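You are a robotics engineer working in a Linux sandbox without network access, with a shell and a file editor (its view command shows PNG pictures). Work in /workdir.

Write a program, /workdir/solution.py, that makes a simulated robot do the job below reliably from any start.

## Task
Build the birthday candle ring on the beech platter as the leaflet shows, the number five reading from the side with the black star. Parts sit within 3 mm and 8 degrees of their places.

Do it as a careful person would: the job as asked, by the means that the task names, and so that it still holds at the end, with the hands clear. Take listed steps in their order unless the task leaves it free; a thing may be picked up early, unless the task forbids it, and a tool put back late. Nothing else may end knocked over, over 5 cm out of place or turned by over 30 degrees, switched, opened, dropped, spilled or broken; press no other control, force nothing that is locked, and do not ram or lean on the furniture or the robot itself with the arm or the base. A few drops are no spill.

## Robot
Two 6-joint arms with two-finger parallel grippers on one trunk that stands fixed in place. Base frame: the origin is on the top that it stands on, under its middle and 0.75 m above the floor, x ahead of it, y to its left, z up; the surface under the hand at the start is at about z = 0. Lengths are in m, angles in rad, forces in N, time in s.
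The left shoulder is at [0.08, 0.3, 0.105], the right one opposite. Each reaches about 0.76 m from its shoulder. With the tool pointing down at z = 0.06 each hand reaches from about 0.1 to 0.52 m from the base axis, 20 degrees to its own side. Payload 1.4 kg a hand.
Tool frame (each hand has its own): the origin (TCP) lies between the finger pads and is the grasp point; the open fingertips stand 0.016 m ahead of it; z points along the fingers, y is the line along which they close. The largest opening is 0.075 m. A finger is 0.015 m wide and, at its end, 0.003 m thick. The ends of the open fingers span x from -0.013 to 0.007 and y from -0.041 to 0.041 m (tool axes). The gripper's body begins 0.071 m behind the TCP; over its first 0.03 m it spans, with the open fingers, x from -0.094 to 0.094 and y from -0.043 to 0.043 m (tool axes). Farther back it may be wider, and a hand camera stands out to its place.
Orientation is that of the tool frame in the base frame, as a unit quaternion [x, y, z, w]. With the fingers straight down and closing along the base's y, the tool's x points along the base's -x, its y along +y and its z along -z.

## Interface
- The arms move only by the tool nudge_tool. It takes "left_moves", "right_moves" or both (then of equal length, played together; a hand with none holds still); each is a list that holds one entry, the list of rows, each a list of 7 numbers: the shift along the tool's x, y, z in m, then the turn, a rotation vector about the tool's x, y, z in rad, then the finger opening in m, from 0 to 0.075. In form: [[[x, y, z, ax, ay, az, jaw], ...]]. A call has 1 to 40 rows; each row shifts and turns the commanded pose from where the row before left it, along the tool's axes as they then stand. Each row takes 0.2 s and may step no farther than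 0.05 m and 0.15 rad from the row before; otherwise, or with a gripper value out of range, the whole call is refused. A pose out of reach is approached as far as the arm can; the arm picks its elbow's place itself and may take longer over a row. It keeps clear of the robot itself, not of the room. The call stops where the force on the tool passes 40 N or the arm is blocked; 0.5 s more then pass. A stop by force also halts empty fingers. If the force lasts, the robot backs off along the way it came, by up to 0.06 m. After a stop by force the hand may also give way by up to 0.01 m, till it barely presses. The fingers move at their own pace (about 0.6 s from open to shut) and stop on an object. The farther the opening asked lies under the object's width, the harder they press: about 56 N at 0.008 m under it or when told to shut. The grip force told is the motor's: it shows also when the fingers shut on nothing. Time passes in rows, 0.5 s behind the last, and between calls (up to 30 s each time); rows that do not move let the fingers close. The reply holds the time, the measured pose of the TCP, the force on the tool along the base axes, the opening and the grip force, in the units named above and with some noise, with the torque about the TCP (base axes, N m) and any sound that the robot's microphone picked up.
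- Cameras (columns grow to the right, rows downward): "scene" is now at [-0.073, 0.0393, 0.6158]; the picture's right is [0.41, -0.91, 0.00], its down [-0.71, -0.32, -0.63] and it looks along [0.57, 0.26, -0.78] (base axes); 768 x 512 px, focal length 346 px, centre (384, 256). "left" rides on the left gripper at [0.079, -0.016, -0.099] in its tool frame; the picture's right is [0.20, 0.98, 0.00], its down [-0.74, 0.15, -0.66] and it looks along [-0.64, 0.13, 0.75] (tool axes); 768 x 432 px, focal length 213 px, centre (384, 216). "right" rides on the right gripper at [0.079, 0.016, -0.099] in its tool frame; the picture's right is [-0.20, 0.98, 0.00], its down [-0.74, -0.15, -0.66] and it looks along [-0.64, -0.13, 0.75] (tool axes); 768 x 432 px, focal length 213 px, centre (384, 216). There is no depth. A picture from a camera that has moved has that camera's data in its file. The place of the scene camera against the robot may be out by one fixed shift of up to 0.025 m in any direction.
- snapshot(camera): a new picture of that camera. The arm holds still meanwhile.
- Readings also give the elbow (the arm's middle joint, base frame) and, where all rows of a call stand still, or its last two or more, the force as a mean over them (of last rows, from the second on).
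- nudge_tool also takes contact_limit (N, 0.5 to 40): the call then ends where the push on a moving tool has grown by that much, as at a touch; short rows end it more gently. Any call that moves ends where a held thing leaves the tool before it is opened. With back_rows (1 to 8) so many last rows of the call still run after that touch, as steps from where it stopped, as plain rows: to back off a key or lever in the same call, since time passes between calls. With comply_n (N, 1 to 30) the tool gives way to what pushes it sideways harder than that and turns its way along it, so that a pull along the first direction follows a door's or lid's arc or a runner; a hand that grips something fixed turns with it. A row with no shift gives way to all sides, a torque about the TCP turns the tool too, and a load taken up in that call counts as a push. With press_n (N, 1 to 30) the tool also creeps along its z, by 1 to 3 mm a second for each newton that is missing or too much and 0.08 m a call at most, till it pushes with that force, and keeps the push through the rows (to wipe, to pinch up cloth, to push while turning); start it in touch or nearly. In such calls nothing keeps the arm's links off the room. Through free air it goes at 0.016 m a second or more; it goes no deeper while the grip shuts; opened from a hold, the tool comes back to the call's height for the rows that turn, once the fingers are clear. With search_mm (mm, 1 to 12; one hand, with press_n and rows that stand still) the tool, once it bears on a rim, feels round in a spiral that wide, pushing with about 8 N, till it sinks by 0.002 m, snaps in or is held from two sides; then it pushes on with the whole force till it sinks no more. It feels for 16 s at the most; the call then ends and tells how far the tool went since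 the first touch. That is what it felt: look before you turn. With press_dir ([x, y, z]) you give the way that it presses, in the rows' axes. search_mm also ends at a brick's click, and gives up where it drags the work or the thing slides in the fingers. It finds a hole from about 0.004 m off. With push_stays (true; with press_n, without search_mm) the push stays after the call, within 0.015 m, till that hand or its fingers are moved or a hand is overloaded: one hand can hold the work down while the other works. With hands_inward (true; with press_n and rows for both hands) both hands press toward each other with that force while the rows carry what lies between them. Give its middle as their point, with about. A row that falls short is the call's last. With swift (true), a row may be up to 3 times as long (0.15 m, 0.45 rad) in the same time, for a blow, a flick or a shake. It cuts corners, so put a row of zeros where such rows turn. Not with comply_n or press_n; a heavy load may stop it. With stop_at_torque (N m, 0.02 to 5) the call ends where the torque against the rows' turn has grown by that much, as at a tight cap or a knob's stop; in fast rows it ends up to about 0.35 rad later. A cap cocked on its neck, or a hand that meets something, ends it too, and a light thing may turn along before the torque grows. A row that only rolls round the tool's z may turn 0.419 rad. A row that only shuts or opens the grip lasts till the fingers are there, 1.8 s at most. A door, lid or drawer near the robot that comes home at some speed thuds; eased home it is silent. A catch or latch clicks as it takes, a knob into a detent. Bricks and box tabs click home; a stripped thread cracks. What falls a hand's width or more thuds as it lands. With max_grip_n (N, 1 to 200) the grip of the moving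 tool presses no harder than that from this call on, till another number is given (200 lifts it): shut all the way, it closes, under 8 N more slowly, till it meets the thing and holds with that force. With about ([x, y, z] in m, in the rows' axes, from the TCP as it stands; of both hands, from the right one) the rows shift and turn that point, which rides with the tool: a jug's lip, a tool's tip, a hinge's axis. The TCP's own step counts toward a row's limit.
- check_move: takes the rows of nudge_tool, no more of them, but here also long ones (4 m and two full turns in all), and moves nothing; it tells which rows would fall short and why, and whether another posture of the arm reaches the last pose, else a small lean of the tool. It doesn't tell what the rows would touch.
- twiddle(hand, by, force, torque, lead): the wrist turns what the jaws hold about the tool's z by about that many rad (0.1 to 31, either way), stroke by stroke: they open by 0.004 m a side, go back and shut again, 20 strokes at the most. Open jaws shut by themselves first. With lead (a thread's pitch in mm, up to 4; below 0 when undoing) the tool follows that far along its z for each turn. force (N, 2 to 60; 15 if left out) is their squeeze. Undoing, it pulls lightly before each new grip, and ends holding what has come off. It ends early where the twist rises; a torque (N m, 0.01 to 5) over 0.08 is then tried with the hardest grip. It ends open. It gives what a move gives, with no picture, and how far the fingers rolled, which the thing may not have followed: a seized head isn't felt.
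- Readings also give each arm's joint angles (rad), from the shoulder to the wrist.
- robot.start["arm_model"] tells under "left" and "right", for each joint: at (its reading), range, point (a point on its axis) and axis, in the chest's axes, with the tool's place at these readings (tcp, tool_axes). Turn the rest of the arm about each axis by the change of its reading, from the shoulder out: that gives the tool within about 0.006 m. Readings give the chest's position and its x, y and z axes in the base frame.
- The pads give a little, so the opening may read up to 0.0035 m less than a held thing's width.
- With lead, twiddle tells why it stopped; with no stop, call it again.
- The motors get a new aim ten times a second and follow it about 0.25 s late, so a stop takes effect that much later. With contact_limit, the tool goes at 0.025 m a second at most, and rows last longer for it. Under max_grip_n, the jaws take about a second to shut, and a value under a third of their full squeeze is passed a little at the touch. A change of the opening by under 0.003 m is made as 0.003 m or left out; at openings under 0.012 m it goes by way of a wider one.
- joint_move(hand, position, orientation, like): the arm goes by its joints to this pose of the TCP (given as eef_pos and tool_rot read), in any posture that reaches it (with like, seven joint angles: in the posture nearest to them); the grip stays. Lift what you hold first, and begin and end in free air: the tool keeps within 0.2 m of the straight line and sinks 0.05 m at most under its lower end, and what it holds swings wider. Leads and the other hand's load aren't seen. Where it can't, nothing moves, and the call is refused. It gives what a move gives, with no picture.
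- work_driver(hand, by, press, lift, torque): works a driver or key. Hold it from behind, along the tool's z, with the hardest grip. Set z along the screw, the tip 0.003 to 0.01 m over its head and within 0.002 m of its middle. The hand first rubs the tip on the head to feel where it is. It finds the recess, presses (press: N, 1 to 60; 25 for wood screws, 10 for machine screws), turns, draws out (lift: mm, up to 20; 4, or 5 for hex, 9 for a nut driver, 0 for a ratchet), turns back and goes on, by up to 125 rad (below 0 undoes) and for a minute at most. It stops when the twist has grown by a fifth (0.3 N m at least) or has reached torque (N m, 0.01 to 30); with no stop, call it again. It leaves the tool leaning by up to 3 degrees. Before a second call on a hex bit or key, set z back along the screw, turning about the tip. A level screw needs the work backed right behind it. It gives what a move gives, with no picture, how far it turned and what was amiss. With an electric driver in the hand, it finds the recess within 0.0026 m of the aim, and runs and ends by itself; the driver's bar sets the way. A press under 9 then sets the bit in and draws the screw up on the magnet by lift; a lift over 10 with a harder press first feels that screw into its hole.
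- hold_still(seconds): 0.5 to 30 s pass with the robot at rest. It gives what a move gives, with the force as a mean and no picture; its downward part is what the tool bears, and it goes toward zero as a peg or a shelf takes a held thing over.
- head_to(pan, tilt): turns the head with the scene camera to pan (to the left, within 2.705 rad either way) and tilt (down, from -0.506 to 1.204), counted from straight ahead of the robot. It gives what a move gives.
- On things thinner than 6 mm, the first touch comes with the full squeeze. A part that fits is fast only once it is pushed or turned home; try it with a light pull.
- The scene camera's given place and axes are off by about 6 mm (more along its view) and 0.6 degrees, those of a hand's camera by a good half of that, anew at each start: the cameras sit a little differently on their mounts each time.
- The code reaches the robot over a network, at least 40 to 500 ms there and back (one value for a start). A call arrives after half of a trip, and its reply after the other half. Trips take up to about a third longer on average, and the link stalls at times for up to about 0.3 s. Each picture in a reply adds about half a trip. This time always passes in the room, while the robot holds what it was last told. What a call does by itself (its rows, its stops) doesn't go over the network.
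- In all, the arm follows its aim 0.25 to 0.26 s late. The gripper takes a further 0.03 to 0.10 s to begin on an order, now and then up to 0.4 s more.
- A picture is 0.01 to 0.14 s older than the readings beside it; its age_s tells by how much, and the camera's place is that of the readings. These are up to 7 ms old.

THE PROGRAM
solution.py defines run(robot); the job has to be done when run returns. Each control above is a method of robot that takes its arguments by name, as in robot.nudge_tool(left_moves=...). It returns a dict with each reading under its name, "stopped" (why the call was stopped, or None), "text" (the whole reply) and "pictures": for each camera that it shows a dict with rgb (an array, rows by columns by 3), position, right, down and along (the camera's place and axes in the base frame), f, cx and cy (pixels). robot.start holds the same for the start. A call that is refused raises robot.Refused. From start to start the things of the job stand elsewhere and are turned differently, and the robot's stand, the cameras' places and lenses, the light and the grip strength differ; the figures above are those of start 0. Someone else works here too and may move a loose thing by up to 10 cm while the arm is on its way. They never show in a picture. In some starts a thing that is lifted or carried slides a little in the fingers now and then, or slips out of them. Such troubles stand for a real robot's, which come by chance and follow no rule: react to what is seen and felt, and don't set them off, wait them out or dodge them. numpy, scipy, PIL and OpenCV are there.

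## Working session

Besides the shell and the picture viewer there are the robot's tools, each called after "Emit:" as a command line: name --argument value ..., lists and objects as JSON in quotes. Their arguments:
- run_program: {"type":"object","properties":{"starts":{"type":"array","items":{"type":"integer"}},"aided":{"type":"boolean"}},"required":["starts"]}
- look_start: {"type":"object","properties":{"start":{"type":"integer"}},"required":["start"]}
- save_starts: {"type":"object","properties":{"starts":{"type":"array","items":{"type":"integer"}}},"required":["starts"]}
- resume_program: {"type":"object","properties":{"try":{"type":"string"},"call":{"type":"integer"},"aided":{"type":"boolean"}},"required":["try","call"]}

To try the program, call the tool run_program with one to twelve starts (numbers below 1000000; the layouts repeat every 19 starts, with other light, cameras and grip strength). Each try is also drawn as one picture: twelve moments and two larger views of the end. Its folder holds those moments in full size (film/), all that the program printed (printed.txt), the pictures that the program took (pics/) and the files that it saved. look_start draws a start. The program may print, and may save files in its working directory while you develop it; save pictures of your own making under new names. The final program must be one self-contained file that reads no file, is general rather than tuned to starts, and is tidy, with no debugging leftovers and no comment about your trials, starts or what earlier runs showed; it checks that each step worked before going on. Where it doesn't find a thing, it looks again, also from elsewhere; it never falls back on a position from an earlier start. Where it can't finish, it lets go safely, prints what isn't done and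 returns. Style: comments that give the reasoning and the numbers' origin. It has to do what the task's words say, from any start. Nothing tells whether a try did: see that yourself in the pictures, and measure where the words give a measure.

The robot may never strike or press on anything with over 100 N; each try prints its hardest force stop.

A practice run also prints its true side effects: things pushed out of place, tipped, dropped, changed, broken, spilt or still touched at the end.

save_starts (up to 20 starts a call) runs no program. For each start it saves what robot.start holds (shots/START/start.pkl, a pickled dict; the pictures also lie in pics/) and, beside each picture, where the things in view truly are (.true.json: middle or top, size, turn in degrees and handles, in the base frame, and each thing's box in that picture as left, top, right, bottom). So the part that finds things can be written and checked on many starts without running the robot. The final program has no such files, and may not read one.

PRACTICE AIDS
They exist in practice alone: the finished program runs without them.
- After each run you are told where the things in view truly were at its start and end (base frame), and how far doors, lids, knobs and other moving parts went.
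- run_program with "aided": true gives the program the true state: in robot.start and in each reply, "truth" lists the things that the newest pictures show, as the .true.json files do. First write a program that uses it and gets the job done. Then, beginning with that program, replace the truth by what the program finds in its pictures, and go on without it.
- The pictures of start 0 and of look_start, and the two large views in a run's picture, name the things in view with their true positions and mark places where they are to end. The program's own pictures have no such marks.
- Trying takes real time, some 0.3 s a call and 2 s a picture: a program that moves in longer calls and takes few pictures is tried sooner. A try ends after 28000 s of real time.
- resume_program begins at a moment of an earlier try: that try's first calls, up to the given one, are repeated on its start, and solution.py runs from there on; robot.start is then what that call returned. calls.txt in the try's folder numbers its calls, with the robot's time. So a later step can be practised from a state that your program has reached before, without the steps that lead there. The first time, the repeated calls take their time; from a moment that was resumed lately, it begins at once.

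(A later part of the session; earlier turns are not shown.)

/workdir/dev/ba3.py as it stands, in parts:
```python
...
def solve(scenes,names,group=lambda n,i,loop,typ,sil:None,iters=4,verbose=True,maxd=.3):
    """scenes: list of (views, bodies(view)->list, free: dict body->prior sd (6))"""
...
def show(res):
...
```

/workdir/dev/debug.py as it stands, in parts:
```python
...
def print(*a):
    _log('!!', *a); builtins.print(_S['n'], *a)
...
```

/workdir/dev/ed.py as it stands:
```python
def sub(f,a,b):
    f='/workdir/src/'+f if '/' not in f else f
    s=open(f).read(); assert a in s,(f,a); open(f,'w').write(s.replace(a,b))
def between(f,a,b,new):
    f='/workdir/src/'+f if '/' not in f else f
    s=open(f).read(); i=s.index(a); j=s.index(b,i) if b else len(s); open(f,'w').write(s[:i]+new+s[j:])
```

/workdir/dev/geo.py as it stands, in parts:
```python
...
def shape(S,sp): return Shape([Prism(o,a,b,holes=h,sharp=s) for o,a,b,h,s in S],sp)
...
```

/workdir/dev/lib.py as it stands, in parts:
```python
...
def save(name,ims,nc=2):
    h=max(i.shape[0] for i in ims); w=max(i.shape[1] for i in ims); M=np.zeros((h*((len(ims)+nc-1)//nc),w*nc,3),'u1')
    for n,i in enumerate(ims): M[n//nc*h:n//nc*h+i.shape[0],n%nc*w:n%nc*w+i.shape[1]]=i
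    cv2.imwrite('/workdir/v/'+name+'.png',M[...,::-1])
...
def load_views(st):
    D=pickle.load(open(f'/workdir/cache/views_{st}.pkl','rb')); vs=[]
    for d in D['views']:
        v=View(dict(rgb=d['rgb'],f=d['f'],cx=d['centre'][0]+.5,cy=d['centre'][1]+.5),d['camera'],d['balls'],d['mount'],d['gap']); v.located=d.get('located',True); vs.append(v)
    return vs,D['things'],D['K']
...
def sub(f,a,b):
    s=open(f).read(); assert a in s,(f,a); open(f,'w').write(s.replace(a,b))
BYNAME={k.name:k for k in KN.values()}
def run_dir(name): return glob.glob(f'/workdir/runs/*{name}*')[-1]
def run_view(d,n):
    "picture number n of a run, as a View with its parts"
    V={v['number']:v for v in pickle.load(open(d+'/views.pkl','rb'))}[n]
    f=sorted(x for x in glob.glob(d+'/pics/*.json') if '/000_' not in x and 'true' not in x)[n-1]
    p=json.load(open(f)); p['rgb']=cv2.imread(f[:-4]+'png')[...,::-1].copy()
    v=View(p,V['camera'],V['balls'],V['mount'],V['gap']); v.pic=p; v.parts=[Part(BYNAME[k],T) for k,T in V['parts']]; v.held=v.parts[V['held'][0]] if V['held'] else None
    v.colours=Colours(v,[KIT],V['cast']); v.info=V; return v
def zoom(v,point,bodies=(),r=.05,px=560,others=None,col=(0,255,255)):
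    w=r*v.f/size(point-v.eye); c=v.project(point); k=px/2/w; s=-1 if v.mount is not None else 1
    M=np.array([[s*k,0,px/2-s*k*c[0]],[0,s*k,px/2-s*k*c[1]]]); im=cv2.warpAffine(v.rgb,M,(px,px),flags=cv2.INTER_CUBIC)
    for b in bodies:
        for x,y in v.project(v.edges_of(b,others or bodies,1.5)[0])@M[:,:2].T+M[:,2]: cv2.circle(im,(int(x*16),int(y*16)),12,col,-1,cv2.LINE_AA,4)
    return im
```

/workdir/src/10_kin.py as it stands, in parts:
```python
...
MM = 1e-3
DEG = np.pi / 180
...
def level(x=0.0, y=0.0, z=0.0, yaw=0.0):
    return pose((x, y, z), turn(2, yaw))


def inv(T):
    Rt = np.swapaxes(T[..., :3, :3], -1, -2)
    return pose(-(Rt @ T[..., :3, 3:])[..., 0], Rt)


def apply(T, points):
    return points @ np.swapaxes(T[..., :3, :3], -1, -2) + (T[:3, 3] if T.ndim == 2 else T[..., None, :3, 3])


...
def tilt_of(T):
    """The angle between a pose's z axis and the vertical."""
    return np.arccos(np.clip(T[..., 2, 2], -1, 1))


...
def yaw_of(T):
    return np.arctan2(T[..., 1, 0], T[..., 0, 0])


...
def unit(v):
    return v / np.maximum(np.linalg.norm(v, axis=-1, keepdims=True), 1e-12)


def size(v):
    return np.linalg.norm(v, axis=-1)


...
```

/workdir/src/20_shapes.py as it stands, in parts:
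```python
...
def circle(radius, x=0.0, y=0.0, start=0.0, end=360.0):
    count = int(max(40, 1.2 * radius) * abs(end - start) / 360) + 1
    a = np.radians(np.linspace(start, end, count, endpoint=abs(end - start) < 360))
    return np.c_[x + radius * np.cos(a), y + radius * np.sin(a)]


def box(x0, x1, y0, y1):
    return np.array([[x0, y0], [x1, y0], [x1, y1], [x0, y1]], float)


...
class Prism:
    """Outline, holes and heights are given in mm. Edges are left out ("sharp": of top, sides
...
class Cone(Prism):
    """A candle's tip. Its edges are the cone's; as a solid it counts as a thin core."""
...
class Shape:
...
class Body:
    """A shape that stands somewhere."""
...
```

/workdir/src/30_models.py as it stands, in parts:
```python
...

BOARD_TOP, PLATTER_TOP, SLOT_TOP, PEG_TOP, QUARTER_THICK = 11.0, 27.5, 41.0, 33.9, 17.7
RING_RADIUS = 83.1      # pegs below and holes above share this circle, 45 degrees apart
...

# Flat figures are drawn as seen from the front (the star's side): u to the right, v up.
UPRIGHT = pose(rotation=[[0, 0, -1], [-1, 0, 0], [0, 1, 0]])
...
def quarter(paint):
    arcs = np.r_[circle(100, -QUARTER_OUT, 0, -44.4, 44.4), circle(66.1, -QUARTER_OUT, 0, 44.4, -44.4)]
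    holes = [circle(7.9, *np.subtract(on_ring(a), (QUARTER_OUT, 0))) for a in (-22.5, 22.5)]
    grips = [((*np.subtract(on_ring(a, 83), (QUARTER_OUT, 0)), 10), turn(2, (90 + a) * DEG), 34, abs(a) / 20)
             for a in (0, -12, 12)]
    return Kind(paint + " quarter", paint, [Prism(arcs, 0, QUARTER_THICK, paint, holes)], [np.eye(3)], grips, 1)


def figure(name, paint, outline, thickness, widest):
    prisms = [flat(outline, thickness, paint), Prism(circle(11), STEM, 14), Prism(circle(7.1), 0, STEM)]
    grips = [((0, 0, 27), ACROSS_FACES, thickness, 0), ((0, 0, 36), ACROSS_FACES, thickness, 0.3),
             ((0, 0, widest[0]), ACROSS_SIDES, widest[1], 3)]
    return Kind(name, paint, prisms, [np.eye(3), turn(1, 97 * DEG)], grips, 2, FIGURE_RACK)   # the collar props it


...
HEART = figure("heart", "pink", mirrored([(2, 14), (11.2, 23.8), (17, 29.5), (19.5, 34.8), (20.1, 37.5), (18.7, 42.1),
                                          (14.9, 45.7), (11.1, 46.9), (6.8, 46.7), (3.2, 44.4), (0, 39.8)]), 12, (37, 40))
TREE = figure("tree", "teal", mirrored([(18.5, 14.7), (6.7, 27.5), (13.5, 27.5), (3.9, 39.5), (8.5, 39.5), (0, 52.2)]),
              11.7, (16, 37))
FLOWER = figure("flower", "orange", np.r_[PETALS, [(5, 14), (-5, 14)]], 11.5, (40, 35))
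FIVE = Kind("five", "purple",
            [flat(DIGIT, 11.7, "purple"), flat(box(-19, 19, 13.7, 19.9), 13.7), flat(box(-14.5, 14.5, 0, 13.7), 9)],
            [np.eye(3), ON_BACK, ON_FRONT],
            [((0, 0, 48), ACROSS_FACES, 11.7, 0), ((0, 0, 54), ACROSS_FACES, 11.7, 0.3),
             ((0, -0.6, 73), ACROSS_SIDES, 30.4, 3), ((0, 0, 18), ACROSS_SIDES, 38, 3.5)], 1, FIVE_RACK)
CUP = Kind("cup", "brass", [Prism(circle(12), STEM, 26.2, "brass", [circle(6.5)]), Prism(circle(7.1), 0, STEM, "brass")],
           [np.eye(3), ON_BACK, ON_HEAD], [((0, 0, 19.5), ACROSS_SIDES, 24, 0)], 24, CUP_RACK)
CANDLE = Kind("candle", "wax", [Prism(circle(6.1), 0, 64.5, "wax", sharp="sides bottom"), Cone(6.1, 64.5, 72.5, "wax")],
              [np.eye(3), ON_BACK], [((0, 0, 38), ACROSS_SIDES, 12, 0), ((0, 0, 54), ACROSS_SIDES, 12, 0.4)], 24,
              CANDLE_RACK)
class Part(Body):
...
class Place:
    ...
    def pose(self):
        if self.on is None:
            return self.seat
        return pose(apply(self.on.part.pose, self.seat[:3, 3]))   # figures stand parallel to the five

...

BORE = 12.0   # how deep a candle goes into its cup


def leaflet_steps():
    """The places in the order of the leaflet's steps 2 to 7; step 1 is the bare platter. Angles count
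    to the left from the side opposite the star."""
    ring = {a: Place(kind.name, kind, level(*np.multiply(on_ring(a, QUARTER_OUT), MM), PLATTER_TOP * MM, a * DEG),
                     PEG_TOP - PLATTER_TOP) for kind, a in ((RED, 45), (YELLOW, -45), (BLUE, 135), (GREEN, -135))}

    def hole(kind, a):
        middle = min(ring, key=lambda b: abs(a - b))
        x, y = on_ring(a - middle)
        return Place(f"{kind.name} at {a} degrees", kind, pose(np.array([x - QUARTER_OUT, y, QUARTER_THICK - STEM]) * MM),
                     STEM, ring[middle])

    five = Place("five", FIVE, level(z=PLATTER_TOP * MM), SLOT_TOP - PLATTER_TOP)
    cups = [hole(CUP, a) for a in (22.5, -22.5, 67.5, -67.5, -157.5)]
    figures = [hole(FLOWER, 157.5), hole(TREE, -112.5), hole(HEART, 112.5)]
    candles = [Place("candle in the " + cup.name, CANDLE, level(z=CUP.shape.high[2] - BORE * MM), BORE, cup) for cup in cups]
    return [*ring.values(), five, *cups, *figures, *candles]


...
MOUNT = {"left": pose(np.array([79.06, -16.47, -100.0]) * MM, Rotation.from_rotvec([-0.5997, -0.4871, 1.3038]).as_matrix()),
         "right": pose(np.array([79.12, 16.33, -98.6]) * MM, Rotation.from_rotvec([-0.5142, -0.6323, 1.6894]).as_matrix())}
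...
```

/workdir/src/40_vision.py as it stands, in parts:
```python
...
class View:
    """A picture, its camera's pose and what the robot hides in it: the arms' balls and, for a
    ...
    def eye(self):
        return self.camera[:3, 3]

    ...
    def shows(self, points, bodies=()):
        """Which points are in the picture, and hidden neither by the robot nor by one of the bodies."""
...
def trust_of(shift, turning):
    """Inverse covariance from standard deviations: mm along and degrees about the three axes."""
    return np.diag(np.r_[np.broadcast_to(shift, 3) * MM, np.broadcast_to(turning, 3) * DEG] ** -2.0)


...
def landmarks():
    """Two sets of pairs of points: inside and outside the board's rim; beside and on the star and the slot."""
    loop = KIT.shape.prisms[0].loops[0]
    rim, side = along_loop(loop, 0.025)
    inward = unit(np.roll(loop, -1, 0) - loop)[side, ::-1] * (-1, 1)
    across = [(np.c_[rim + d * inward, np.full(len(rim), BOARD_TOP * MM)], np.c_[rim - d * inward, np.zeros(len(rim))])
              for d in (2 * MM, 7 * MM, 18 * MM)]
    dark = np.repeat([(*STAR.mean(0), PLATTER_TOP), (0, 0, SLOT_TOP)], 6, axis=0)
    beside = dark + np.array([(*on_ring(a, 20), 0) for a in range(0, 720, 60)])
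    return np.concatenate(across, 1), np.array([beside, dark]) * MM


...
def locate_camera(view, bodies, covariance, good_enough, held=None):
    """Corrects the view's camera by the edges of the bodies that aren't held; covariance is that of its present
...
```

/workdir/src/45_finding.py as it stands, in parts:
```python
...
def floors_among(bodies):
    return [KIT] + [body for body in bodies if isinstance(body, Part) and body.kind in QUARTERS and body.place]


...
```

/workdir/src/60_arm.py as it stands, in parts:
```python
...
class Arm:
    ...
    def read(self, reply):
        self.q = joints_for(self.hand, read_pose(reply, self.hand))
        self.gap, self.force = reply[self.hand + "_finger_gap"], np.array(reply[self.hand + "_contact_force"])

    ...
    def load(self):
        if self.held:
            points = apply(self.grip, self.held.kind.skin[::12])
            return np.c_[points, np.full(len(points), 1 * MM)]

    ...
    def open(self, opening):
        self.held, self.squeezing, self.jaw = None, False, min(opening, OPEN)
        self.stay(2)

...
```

```bash
cd /workdir; cp -r src cache/src_ctx4; python3 - <<'E'
exec(open('dev/ed.py').read())
between('30_models.py','BOARD_TOP, PLATTER_TOP','# Flat figures are drawn','''BOARD_TOP, PLATTER_TOP, SLOT_TOP, PEG_TOP, QUARTER_THICK = 11.0, 29.0, 41.0, 34.0, 18.0
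RING_RADIUS = 83.0      # pegs below and holes above share this circle, 45 degrees apart
QUARTER_OUT = 76.0      # a quarter's own origin lies this far from its arc's centre, under its centroid
STEM = 10.0             # cups and figures stand on round stems of this length
BORE = 14.0             # how deep a candle goes into its cup


def on_ring(degrees, radius=RING_RADIUS):
    return radius * np.cos(degrees * DEG), radius * np.sin(degrees * DEG)


def slot_frame(x, y, z0, z1, half_x, half_y):
    return Prism(box(-half_x, half_x, -half_y, half_y) + (x, y), z0, z1, holes=[box(-5, 5, -15, 15) + (x, y)],
                 sharp="top sides")


def rack(outline, top, holes, radius):
    return Prism(outline, BOARD_TOP, top, holes=[circle(radius, *hole) for hole in holes], sharp="top sides")


CUP_RACK, CANDLE_RACK = [(-110, 102 + 54 * k) for k in range(5)], [(-66, -140 - 44 * k) for k in range(5)]
FIGURE_RACK, FIVE_RACK = [(-132, -170 - 73 * k) for k in range(3)], [(-132, -95)]
BOARD = Body(Shape([
    Prism(box(-159.6, 139.3, -339.4, 339.4), 0, BOARD_TOP),
    slot_frame(*FIVE_RACK[0], BOARD_TOP, 22.5, 10.8, 20.8),
    rack(box(-124.8, -95.3, 85.1, 334.7), 21.3, CUP_RACK, 8.1),
    rack(box(-78.8, -53.4, -331, -125.4), 27, CANDLE_RACK, 7.7),
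    rack(box(-146.8, -117.4, -332.6, -153.5), 21.1, FIGURE_RACK, 8.0),
], spacing=1.5 * MM), np.eye(4))
STAR = np.array([on_ring(36 * k, 5.2 if k % 2 else 12.5) for k in range(10)]) + (-41.8, 0)
PLATTER = Shape([
    Prism(circle(109.5), BOARD_TOP, PLATTER_TOP, sharp="top"),
    Prism(STAR, PLATTER_TOP - 0.2, PLATTER_TOP + 0.5, sharp="top"),
    slot_frame(0, 0, PLATTER_TOP, SLOT_TOP, 11.5, 21.5),
    *[Prism(circle(7.9, *on_ring(22.5 + 45 * k)), PLATTER_TOP, PEG_TOP, sharp="top") for k in range(8)],
], spacing=1.5 * MM)
KIT = [BOARD, Body(PLATTER, np.eye(4))]   # as it is handed over; the platter lies loose and may shift

''')
sub('30_models.py','''BORE = 12.0   # how deep a candle goes into its cup


''','')
sub('30_models.py','[circle(6.5)]','[circle(7)]')
sub('30_models.py','STEM, 26.2','STEM, 26')
sub('40_vision.py','KIT.shape.prisms[0]','BOARD.shape.prisms[0]')
sub('45_finding.py','return [KIT] + [body for body in bodies if isinstance(body, Part) and body.kind in QUARTERS and body.place]','return [body for body in bodies if not isinstance(body, Part) or body.kind in QUARTERS and body.place]')
E
sed -i 's/Colours(v,\[KIT\]/Colours(v,KIT/' dev/lib.py
cat > dev/ba4.py <<'E'
exec(open('/workdir/dev/ba3.py').read())
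def ghost(p):
    q=Body(Shape.__new__(Shape),p.pose); q.shape.__dict__.update({k:x for k,x in p.shape.__dict__.items() if k!='tags'}); return q
scenes=[]
d=run_dir('011_start40'); V={v['number']:v for v in pickle.load(open(d+'/views.pkl','rb'))}
final=[Part(BYNAME[k],T) for k,T in V[162]['parts']]
Z={'five':29,'cup':37,'candle':49,'tree':37,'heart':37,'flower':37}
for p in final: p.pose=level(*p.pose[:2,3],Z.get(p.kind.name,29)*MM,yaw_of(p.pose))
views=[]; pl=Body(PLATTER,level(.0006,.0006))
for n in range(66,163,1):
    if n not in V or V[n]['mount'] is None: continue
    v=run_view(d,n); bs=[BOARD,pl]
    for p in v.parts:
        m=[f for f in final if f.kind is p.kind and size((f.pose-p.pose)[:3,3])<4*MM and p is not v.held]
        bs.append(m[0] if m else ghost(p))
    v.bs=bs; views.append(v)
F=np.array([1*MM,1*MM,0,0,0,3*DEG])
if 'a' in sys.argv[1]: scenes.append((views,lambda v:v.bs,{p:F for p in final+[pl]}))
views=[]
for n in range(2,22):
    if n not in V or V[n]['mount'] is None: continue
    v=run_view(d,n); v.bs=KIT+[ghost(p) for p in v.parts]; views.append(v)
if 'b' in sys.argv[1]: scenes.append((views[5:],lambda v:v.bs,{}))
for st in range(19,38) if 'c' in sys.argv[1] else ():
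    vs,things,K=load_views(st); ps=[Part(BYNAME[k],T) for k,T in pickle.load(open(f'cache/parts_{st}.pkl','rb'))]; bs=list(KIT); free={}
    for p in ps:
        if tilt_of(p.pose)<2*DEG:
            p.pose=level(*p.pose[:2,3],0.011*(p.pose[2,3]>.005),yaw_of(p.pose)); free[p]=F; bs.append(p)
        else: bs.append(ghost(p))
    vs=[v for v in vs if v.located and v.mount is not None][2:]
    for v in vs: v.bs=bs; v.image=v.image
    scenes.append((vs,lambda v:v.bs,free))
for run in ('005_start2','005_start9') if 'd' in sys.argv[1] else ():
    log=pickle.load(open(f'runs/{run}/log.pkl','rb'))['log']; cams=pickle.load(open(f'runs/{run}/cams.pkl','rb')); vs=[]
    for i,c in cams.items():
        if c is None: continue
        v=View(log[i]['pic'],c,mount=MOUNT['left']); 
        if locate_camera(v,KIT,np.linalg.inv(trust_of(2,.5)),.4).support>.5: v.bs=KIT; vs.append(v)
    print(run,len(vs)); scenes.append((vs,lambda v:v.bs,{}))
names={id(BOARD.shape):'board',id(PLATTER):'platter'}; names.update({id(k.shape):(k.name if k not in QUARTERS else 'quarter') for k in BYNAME.values()})
def group(n,i,loop,typ,sil):
    L='hole' if loop else 'out'
    if n in('board','platter'):
        if n=='board' and i==0: return [(('board','board',typ,'g'),'g',1*MM)]+([(('board','board',typ,'z'),'z',1*MM)] if typ=='bot' else [])
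        nm=['board','fiverack','cuprack','candlerack','figrack'][i] if n=='board' else ['platter','star','slot','peg'][min(i,3)]
        o=[((n,nm,L,typ,'g'),'g',1*MM)]+([((n,nm,L,typ,'z'),'z',2*MM)] if typ!='side' else [])
        return o+([((n,nm,'x'),'x',2*MM),((n,nm,'y'),'y',2*MM)] if nm!='slot' else [])+([((n,nm,'r'),'r',1*MM)] if nm=='peg' else [])
    return [((n,str(i),L,typ,'g'),'g',1*MM)]+([((n,str(i),L,typ,'z'),'z',.5*MM)] if typ!='side' else [])
res=solve(scenes,names,group,iters=3); show(res)
E
python3 -c "
import pickle;c=pickle.load(open('/workdir/runs/005_start2/cams.pkl','rb'));print(type(c),list(c.items())[:1] if isinstance(c,dict) else c[:1])"; time python3 dev/ba4.py bc
```

```text
<class 'dict'> [(0, (array([[-2.60699101e-01,  7.09685118e-01,  6.54509750e-01,
        -3.62614430e-04],
       [ 9.65048360e-01,  2.10379504e-01,  1.56275804e-01,
        -9.17158255e-02],
       [-2.67888236e-02,  6.72374522e-01, -7.39726207e-01,
         2.31395370e-01],
       [ 0.00000000e+00,  0.00000000e+00,  0.00000000e+00,
         1.00000000e+00]]), np.float64(0.8123061036809023), 1418, array([[-0.18997042,  0.74009245,  0.6451158 ,  0.00252117],
       [ 0.98176842,  0.14753835,  0.1198466 , -0.08475691],
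       [-0.00648176,  0.65612163, -0.75462732,  0.2321    ],
       [ 0.        ,  0.        ,  0.        ,  1.        ]])))]
it 0 n 134355 support 0.772
it 1 n 134355 support 0.791
it 2 n 134355 support 0.797
it 3 n 134355 support 0.799
it 4 n 134355 support 0.799

 board board: bot.g=-0.25(0.05 q0.5)  bot.z=2.81(0.07 q0.5)  top.g=0.07(0.04 q0.8)  
 board candlerack: hole.top.g=1.02(0.03 q0.5)  hole.top.z=0.12(0.05 q0.5)  out.side.g=-0.28(0.05 q0.5)  out.top.g=-0.02(0.01 q0.7)  out.top.z=-0.04(0.04 q0.7)  x=0.22(0.04 q0.7)  y=0.33(0.05 q0.7)  
 board cuprack: hole.top.g=-0.22(0.01 q0.8)  hole.top.z=-0.04(0.04 q0.8)  out.side.g=-0.51(0.07 q0.5)  out.top.g=-0.01(0.01 q0.9)  out.top.z=-0.08(0.04 q0.9)  x=0.16(0.04 q0.8)  y=-0.05(0.04 q0.8)  
 board figrack: hole.top.g=-0.47(0.04 q0.7)  hole.top.z=-0.00(0.08 q0.7)  out.side.g=-0.27(0.08 q0.4)  out.top.g=-0.05(0.01 q0.7)  out.top.z=-0.14(0.04 q0.7)  x=0.23(0.04 q0.7)  y=0.24(0.05 q0.7)  
 board fiverack: hole.top.g=-0.50(0.02 q0.8)  hole.top.z=-0.24(0.06 q0.8)  out.side.g=-0.32(0.06 q0.4)  out.top.g=-0.12(0.02 q0.6)  out.top.z=-0.31(0.05 q0.6)  x=0.11(0.04 q0.6)  y=0.11(0.04 q0.6)  
 candle 0: out.bot.g=-0.41(0.17 q0.4)  out.bot.z=0.02(0.50 q0.4)  out.side.g=0.02(0.01 q0.6)  
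 candle 1: out.side.g=1.19(0.03 q0.7)  
 cup 0: hole.top.g=0.93(0.01 q0.8)  hole.top.z=0.39(0.05 q0.8)  out.bot.g=-0.13(0.03 q0.8)  out.bot.z=0.62(0.06 q0.8)  out.side.g=-0.09(0.02 q0.7)  out.top.g=0.01(0.01 q0.7)  out.top.z=0.32(0.05 q0.7)  
 cup 1: out.bot.g=0.61(0.05 q0.8)  out.bot.z=1.30(0.09 q0.8)  out.side.g=0.76(0.08 q0.6)  
 five 0: out.bot.g=0.04(0.02 q0.7)  out.bot.z=0.05(0.16 q0.7)  out.side.g=0.13(0.02 q0.6)  out.top.g=0.05(0.02 q0.6)  out.top.z=-0.15(0.16 q0.6)  
 five 1: out.bot.g=-0.31(0.10 q0.5)  out.bot.z=0.10(0.17 q0.5)  out.side.g=-0.17(0.06 q0.6)  out.top.g=0.24(0.06 q0.4)  out.top.z=-0.18(0.17 q0.4)  
 five 2: out.bot.g=0.48(0.35 q0.7)  out.bot.z=0.09(0.27 q0.7)  out.top.g=-0.09(0.16 q0.4)  out.top.z=0.05(0.19 q0.4)  
 flower 0: out.bot.g=-0.17(0.05 q0.7)  out.bot.z=0.07(0.07 q0.7)  out.side.g=0.31(0.03 q0.6)  out.top.g=-0.32(0.04 q0.6)  out.top.z=0.06(0.07 q0.6)  
 flower 1: out.bot.g=-0.75(0.15 q0.5)  out.bot.z=0.57(0.24 q0.5)  out.top.g=-0.01(0.09 q0.6)  out.top.z=0.17(0.19 q0.6)  
 heart 0: out.bot.g=-0.06(0.03 q0.6)  out.bot.z=-0.03(0.05 q0.6)  out.side.g=0.14(0.04 q0.6)  out.top.g=-0.06(0.04 q0.7)  out.top.z=-0.03(0.05 q0.7)  
 heart 1: out.bot.g=-0.34(0.10 q0.6)  out.bot.z=2.93(0.17 q0.6)  out.top.g=0.16(0.05 q0.6)  out.top.z=-0.19(0.10 q0.6)  
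 platter peg: out.top.g=0.04(0.01 q0.6)  out.top.z=0.25(0.04 q0.6)  r=-0.04(0.03 q0.6)  x=0.01(0.03 q0.6)  y=-0.07(0.02 q0.6)  
 platter platter: out.top.g=0.45(0.03 q0.7)  out.top.z=-1.58(0.03 q0.7)  x=-0.00(0.03 q0.7)  y=-0.00(0.02 q0.7)  
 platter slot: hole.top.g=-0.12(0.02 q0.8)  hole.top.z=0.21(0.04 q0.8)  out.side.g=-0.44(0.04 q0.5)  out.top.g=-0.06(0.02 q0.7)  out.top.z=0.11(0.04 q0.7)  
 platter star: out.top.g=0.22(0.01 q0.8)  out.top.z=0.06(0.04 q0.8)  x=-0.16(0.03 q0.8)  y=0.08(0.03 q0.8)  
 quarter 0: hole.bot.g=-0.75(0.18 q0.7)  hole.bot.z=0.12(0.44 q0.7)  hole.top.g=-0.30(0.02 q0.8)  hole.top.z=0.34(0.09 q0.8)  out.bot.g=-0.10(0.05 q0.8)  out.bot.z=0.54(0.11 q0.8)  out.side.g=-0.17(0.05 q0.8)  out.top.g=-0.00(0.02 q0.8)  out.top.z=-0.08(0.09 q0.8)  
 tree 0: out.bot.g=-0.15(0.04 q0.6)  out.bot.z=-0.04(0.05 q0.6)  out.side.g=0.16(0.03 q0.7)  out.top.g=-0.19(0.04 q0.6)  out.top.z=0.02(0.05 q0.6)  
 tree 1: out.bot.g=-0.81(0.12 q0.4)  out.bot.z=0.13(0.21 q0.4)  out.top.g=0.15(0.06 q0.6)  out.top.z=0.03(0.13 q0.6)  
real	0m39.101s
user	0m44.515s
sys	0m0.996s
```

```bash
cd /workdir; cat > dev/z1.py <<'E'
exec(open('/workdir/dev/lib.py').read())
c=[]
for st in range(19,38):
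    vs,things,K=load_views(st); ps=[Part(BYNAME[k],T) for k,T in pickle.load(open(f'cache/parts_{st}.pkl','rb'))]
    for p in ps:
        if p.kind in (CUP,FIVE,HEART,TREE,FLOWER) and (tilt_of(p.pose)>.5 or p.pose[2,3]<.005):
            for v in vs:
                if v.mount is not None and v.shows(apply(p.pose,p.kind.core[:10]),[q for q in ps if q is not p]).all():
                    side=size(np.cross(unit(p.middle-v.eye),p.pose[:3,2]))
                    if side>.93: c.append((size(p.middle-v.eye)*v.blur,p.kind.name,zoom(v,apply(p.pose,np.array([0,0,.012])),r=.028,px=390)))
c.sort(key=lambda x:x[0]); o=[x for x in c if x[1]=='cup'][:6]+[x for x in c if x[1]!='cup'][:6]
print([(round(x[0],2),x[1]) for x in o]); save('z1',[x[2] for x in o],4)
E
python3 dev/z1.py
```

```text
[(np.float64(0.24), 'cup'), (np.float64(0.24), 'cup'), (np.float64(0.25), 'cup'), (np.float64(0.25), 'cup'), (np.float64(0.27), 'cup'), (np.float64(0.28), 'cup'), (np.float64(0.42), 'tree'), (np.float64(0.44), 'heart'), (np.float64(0.48), 'heart'), (np.float64(0.53), 'heart'), (np.float64(0.54), 'tree'), (np.float64(0.55), 'heart')]
```

View /workdir/v/z1.png

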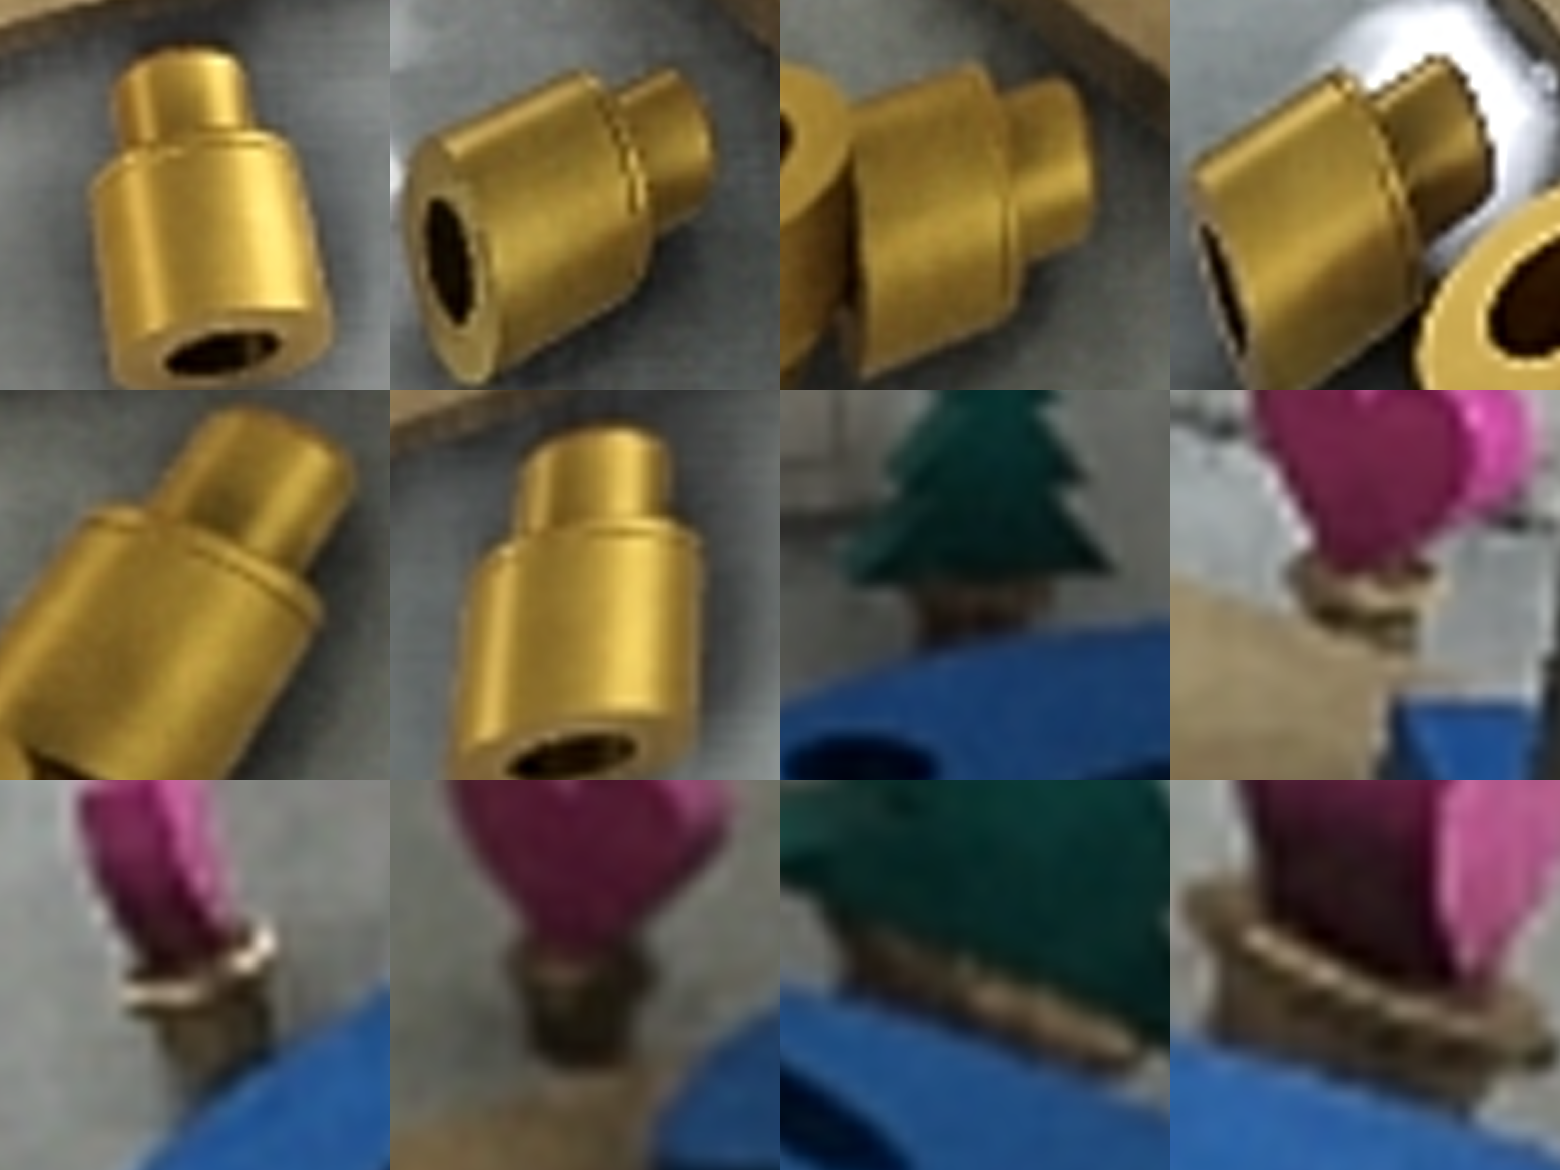

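```bash
cd /workdir; cat > dev/z1.py <<'E'
exec(open('/workdir/dev/lib.py').read())
c=[]
for st in range(19,38):
    vs,things,K=load_views(st); ps=[Part(BYNAME[k],T) for k,T in pickle.load(open(f'cache/parts_{st}.pkl','rb'))]
    for p in ps:
        if p.kind is CANDLE or p.kind is FIVE and (tilt_of(p.pose)>.5 or size(p.pose[:2,3]-FIVE.seats[0][:2,3])>.01):
            for v in vs:
                pt=apply(p.pose,np.array([0,0,.066 if p.kind is CANDLE else .01]))
                if v.mount is not None and v.shows(pt[None],[q for q in ps if q is not p]).all():
                    side=size(np.cross(unit(pt-v.eye),p.pose[:3,2]))
                    if side>.8: c.append((size(pt-v.eye)*v.blur,p.kind.name,zoom(v,pt,[p] if len(c)%2 else [],r=.02 if p.kind is CANDLE else .03,px=390)))
c.sort(key=lambda x:x[0]); o=[x for x in c if x[1]=='candle'][:4]+[x for x in c if x[1]!='candle'][:4]
print([(round(x[0],2),x[1]) for x in o]); save('z1',[x[2] for x in o],4)
E
python3 dev/z1.py
```

```text
[(np.float64(0.14), 'candle'), (np.float64(0.17), 'candle'), (np.float64(0.17), 'candle'), (np.float64(0.18), 'candle'), (np.float64(0.3), 'five'), (np.float64(0.38), 'five'), (np.float64(0.38), 'five'), (np.float64(0.4), 'five')]
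```

View /workdir/v/z1.png

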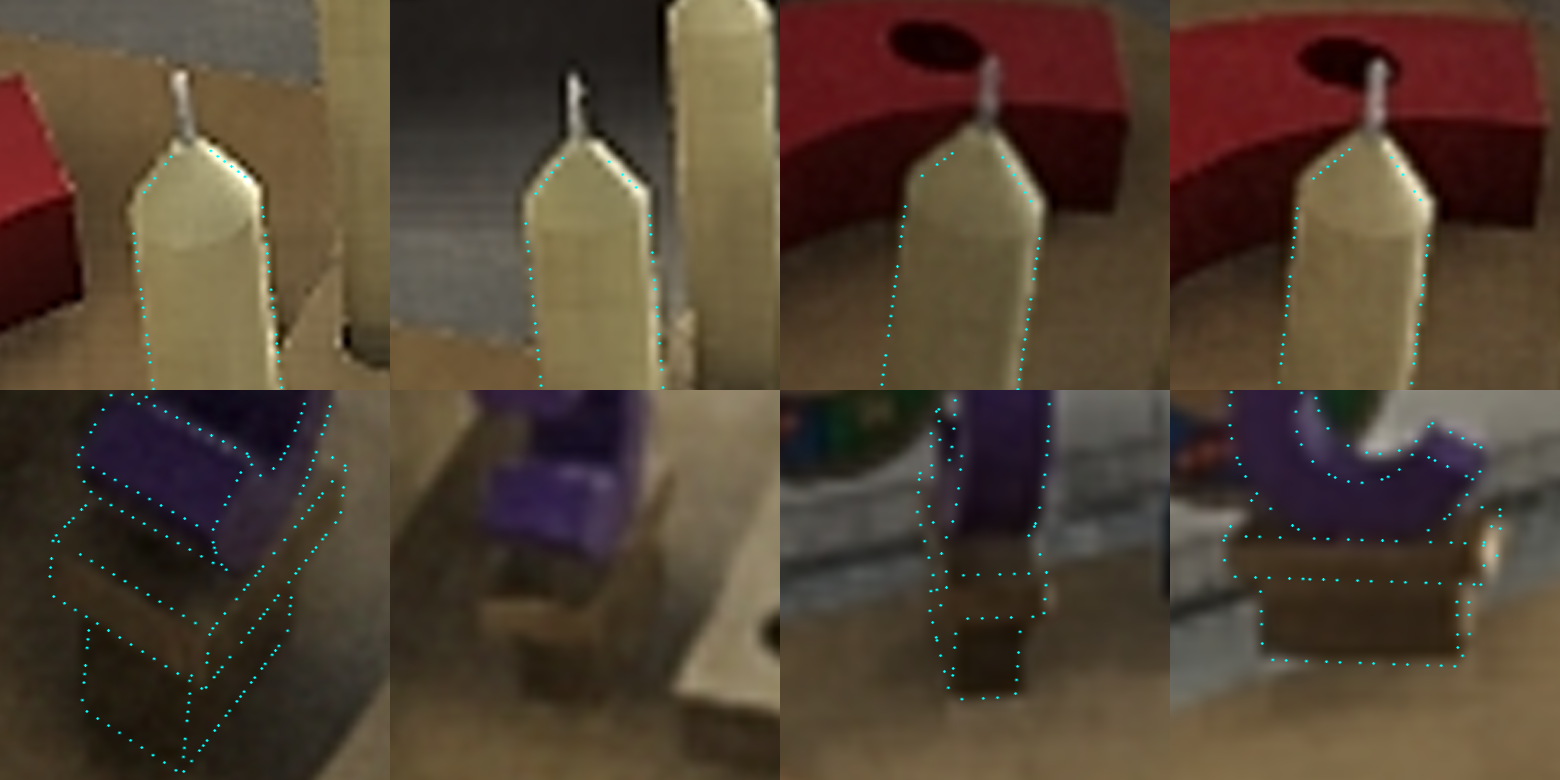

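```bash
cd /workdir; python3 - <<'E'
exec(open('dev/ed.py').read())
f='30_models.py'
sub(f,'11.0, 29.0, 41.0, 34.0, 18.0','11.0, 29.2, 41.1, 34.2, 18.0')
between(f,'def slot_frame','def rack','''def slot_frame(x, y, z0, z1, rim):
    return Prism(box(-5 - rim, 5 + rim, -15 - rim, 15 + rim) + (x, y), z0, z1, sharp="top sides",
                 holes=[box(-5.25, 5.25, -15.25, 15.25) + (x, y)])


''')
between(f,'BOARD = Body','KIT = [','''BOARD = Body(Shape([
    Prism(box(-159.7, 139.3, -339.5, 339.5), 0, BOARD_TOP, sharp="top"),
    slot_frame(*FIVE_RACK[0], BOARD_TOP, 22.2, 5.7),
    rack(box(-124.7, -95.2, 85.1, 334.7), 21.2, CUP_RACK, 8.3),
    rack(box(-78.7, -53.3, -330.8, -125.2), 27, CANDLE_RACK, 6.7),
    rack(box(-146.7, -117.3, -332.4, -153.3), 21, FIGURE_RACK, 8.4),
], spacing=1.5 * MM), np.eye(4))
STAR = np.array([on_ring(36 * k, 5.4 if k % 2 else 12.8) for k in range(10)]) + (-42, 0)
PLATTER = Shape([
    Prism(circle(110), BOARD_TOP, 27.4, sharp="top"),   # its rounded rim shows lower than its top
    Prism(circle(108), 27.4, PLATTER_TOP, sharp=""),
    Prism(STAR, PLATTER_TOP - 0.4, PLATTER_TOP + 0.4, sharp="top"),
    slot_frame(0, 0, PLATTER_TOP, SLOT_TOP, 6.4),
    *[Prism(circle(7.9, *on_ring(22.5 + 45 * k)), PLATTER_TOP, PEG_TOP, sharp="top") for k in range(8)],
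], spacing=1.5 * MM)
''')
sub(f,'holes = [circle(7.9, *np.sub','holes = [circle(8.15, *np.sub')
sub(f,'''def figure(name''','''def stem(paint):
    return [Prism(circle(7.8), 1, STEM + 0.6, paint), Prism(circle(6.8), 0, 1, paint, sharp="")]   # with a rounded end


def figure(name''')
sub(f,'Prism(circle(11), STEM, 14), Prism(circle(7.1), 0, STEM)]','Prism(circle(11), STEM + 0.6, 14), *stem("wood")]')
sub(f,'[Prism(circle(12), STEM, 26, "brass", [circle(7)]), Prism(circle(7.1), 0, STEM, "brass")]','[Prism(circle(12), STEM + 0.6, 26.2, "brass", [circle(6.1)]), *stem("brass")]')
sub(f,'Prism(circle(6.1), 0, 64.5, "wax", sharp="sides bottom"), Cone(6.1, 64.5, 72.5, "wax")','Prism(circle(6.1), 0, 65.5, "wax", sharp="sides bottom"), Cone(6.1, 65.5, 74.5, "wax")')
sub(f,'level(z=CUP.shape.high[2] - BORE * MM)','level(z=(26 - BORE) * MM)')
E
sed -i "s/\['platter','star','slot','peg'\]\[min(i,3)\]/['platter','top','star','slot','peg'][min(i,4)]/; s/Z={'five':29,'cup':37,'candle':49,'tree':37,'heart':37,'flower':37}/Z={'five':29.2,'cup':37.2,'candle':49.2,'tree':37.2,'heart':37.2,'flower':37.2}/; s/Z.get(p.kind.name,29)/Z.get(p.kind.name,29.2)/" dev/ba4.py; (python3 dev/ba4.py a | tail -n +5 > v/a.txt &  python3 dev/ba4.py bc | tail -n +5 > v/b.txt; wait); sed 's/([0-9.]* q[0-9.]*)//g; s/out\.//g' v/a.txt v/b.txt
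```

```text
it 4 n 141485 support 0.736

 board board: top.g=-0.40  
 board candlerack: hole.top.g=0.16  hole.top.z=-0.04  side.g=-0.20  top.g=-0.09  top.z=0.16  x=-0.10  y=0.49  
 board cuprack: hole.top.g=0.18  hole.top.z=0.49  side.g=-0.37  top.g=0.01  top.z=0.29  x=0.27  y=-0.54  
 board figrack: hole.top.g=0.13  hole.top.z=0.48  side.g=-0.35  top.g=-0.08  top.z=0.31  x=0.28  y=0.68  
 board fiverack: hole.top.g=-0.03  hole.top.z=0.40  side.g=-0.35  top.g=0.02  top.z=0.23  x=0.34  y=0.35  
 candle 0: side.g=0.01  
 candle 1: side.g=0.27  
 cup 0: hole.top.g=0.15  hole.top.z=0.13  bot.g=-0.08  bot.z=0.37  side.g=-0.06  top.g=0.05  top.z=-0.04  
 five 0: bot.g=-0.12  bot.z=0.11  side.g=0.19  top.g=-0.14  top.z=0.30  
 five 1: bot.g=0.10  bot.z=0.98  side.g=-0.06  top.g=-1.33  top.z=-1.47  
 flower 0: bot.g=-0.22  bot.z=-0.17  side.g=0.40  top.g=-0.54  top.z=0.06  
 flower 1: bot.g=-0.30  bot.z=0.48  top.g=0.29  top.z=-0.44  
 heart 0: bot.g=-0.08  bot.z=-0.09  side.g=0.12  top.g=-0.30  top.z=0.09  
 heart 1: bot.g=-0.21  bot.z=0.62  top.g=0.22  top.z=-1.46  
 platter peg: top.g=-0.03  top.z=0.04  r=-0.33  x=0.63  y=0.35  
 platter platter: top.g=-0.31  top.z=0.19  x=0.10  y=0.13  
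 platter slot: hole.top.g=-0.25  hole.top.z=7.49  side.g=-0.25  top.g=0.12  top.z=0.14  
 platter star: top.g=-0.04  top.z=0.27  x=0.19  y=0.05  
 quarter 0: hole.bot.g=-0.58  hole.bot.z=-0.01  hole.top.g=0.27  hole.top.z=0.34  bot.g=0.10  bot.z=1.38  side.g=-0.17  top.g=-0.03  top.z=-0.03  
 tree 0: bot.g=-0.10  bot.z=-0.04  side.g=0.13  top.g=-0.27  top.z=0.01  
 tree 1: bot.g=-0.10  bot.z=0.63  top.g=0.19  top.z=0.08  
it 4 n 124684 support 0.814

 board board: top.g=0.02  
 board candlerack: hole.top.g=0.01  hole.top.z=0.14  side.g=-0.35  top.g=-0.02  top.z=-0.02  x=0.08  y=0.21  
 board cuprack: hole.top.g=-0.01  hole.top.z=0.15  side.g=-0.54  top.g=-0.01  top.z=0.01  x=0.02  y=-0.04  
 board figrack: hole.top.g=-0.07  hole.top.z=0.11  side.g=-0.28  top.g=-0.05  top.z=-0.02  x=0.07  y=0.13  
 board fiverack: hole.top.g=-0.25  hole.top.z=0.06  side.g=-0.16  top.g=-0.03  top.z=-0.00  x=0.07  y=0.10  
 candle 0: bot.g=-0.23  bot.z=0.00  side.g=0.02  
 candle 1: side.g=0.42  
 cup 0: hole.top.g=0.03  hole.top.z=0.23  bot.g=-0.13  bot.z=0.06  side.g=-0.09  top.g=0.01  top.z=0.16  
 cup 1: bot.g=-0.06  bot.z=0.37  side.g=0.13  
 five 0: bot.g=0.04  bot.z=0.06  side.g=0.13  top.g=0.04  top.z=-0.14  
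 five 1: bot.g=-0.31  bot.z=0.11  side.g=-0.18  top.g=0.23  top.z=-0.17  
 five 2: bot.g=0.47  bot.z=0.10  top.g=-0.07  top.z=0.07  
 flower 0: bot.g=-0.16  bot.z=0.08  side.g=0.31  top.g=-0.31  top.z=0.07  
 flower 1: bot.g=-0.66  bot.z=0.18  top.g=0.00  top.z=0.21  
 heart 0: bot.g=-0.07  bot.z=-0.02  side.g=0.14  top.g=-0.06  top.z=-0.03  
 heart 1: bot.g=-0.32  bot.z=2.41  top.g=0.15  top.z=-0.18  
 platter peg: top.g=0.04  top.z=0.02  r=-0.03  x=0.02  y=-0.07  
 platter platter: top.g=-0.05  top.z=-0.04  x=0.00  y=-0.01  
 platter slot: hole.top.g=0.12  hole.top.z=0.09  side.g=-0.30  top.g=0.04  top.z=-0.00  
 platter star: top.g=0.08  top.z=-0.05  x=0.01  y=0.09  
 quarter 0: hole.bot.g=-0.52  hole.bot.z=0.12  hole.top.g=-0.06  hole.top.z=0.37  bot.g=-0.10  bot.z=0.57  side.g=-0.16  top.g=-0.00  top.z=-0.04  
 tree 0: bot.g=-0.15  bot.z=-0.03  side.g=0.16  top.g=-0.19  top.z=0.02  
 tree 1: bot.g=-0.74  bot.z=-0.33  top.g=0.14  top.z=0.04  
```

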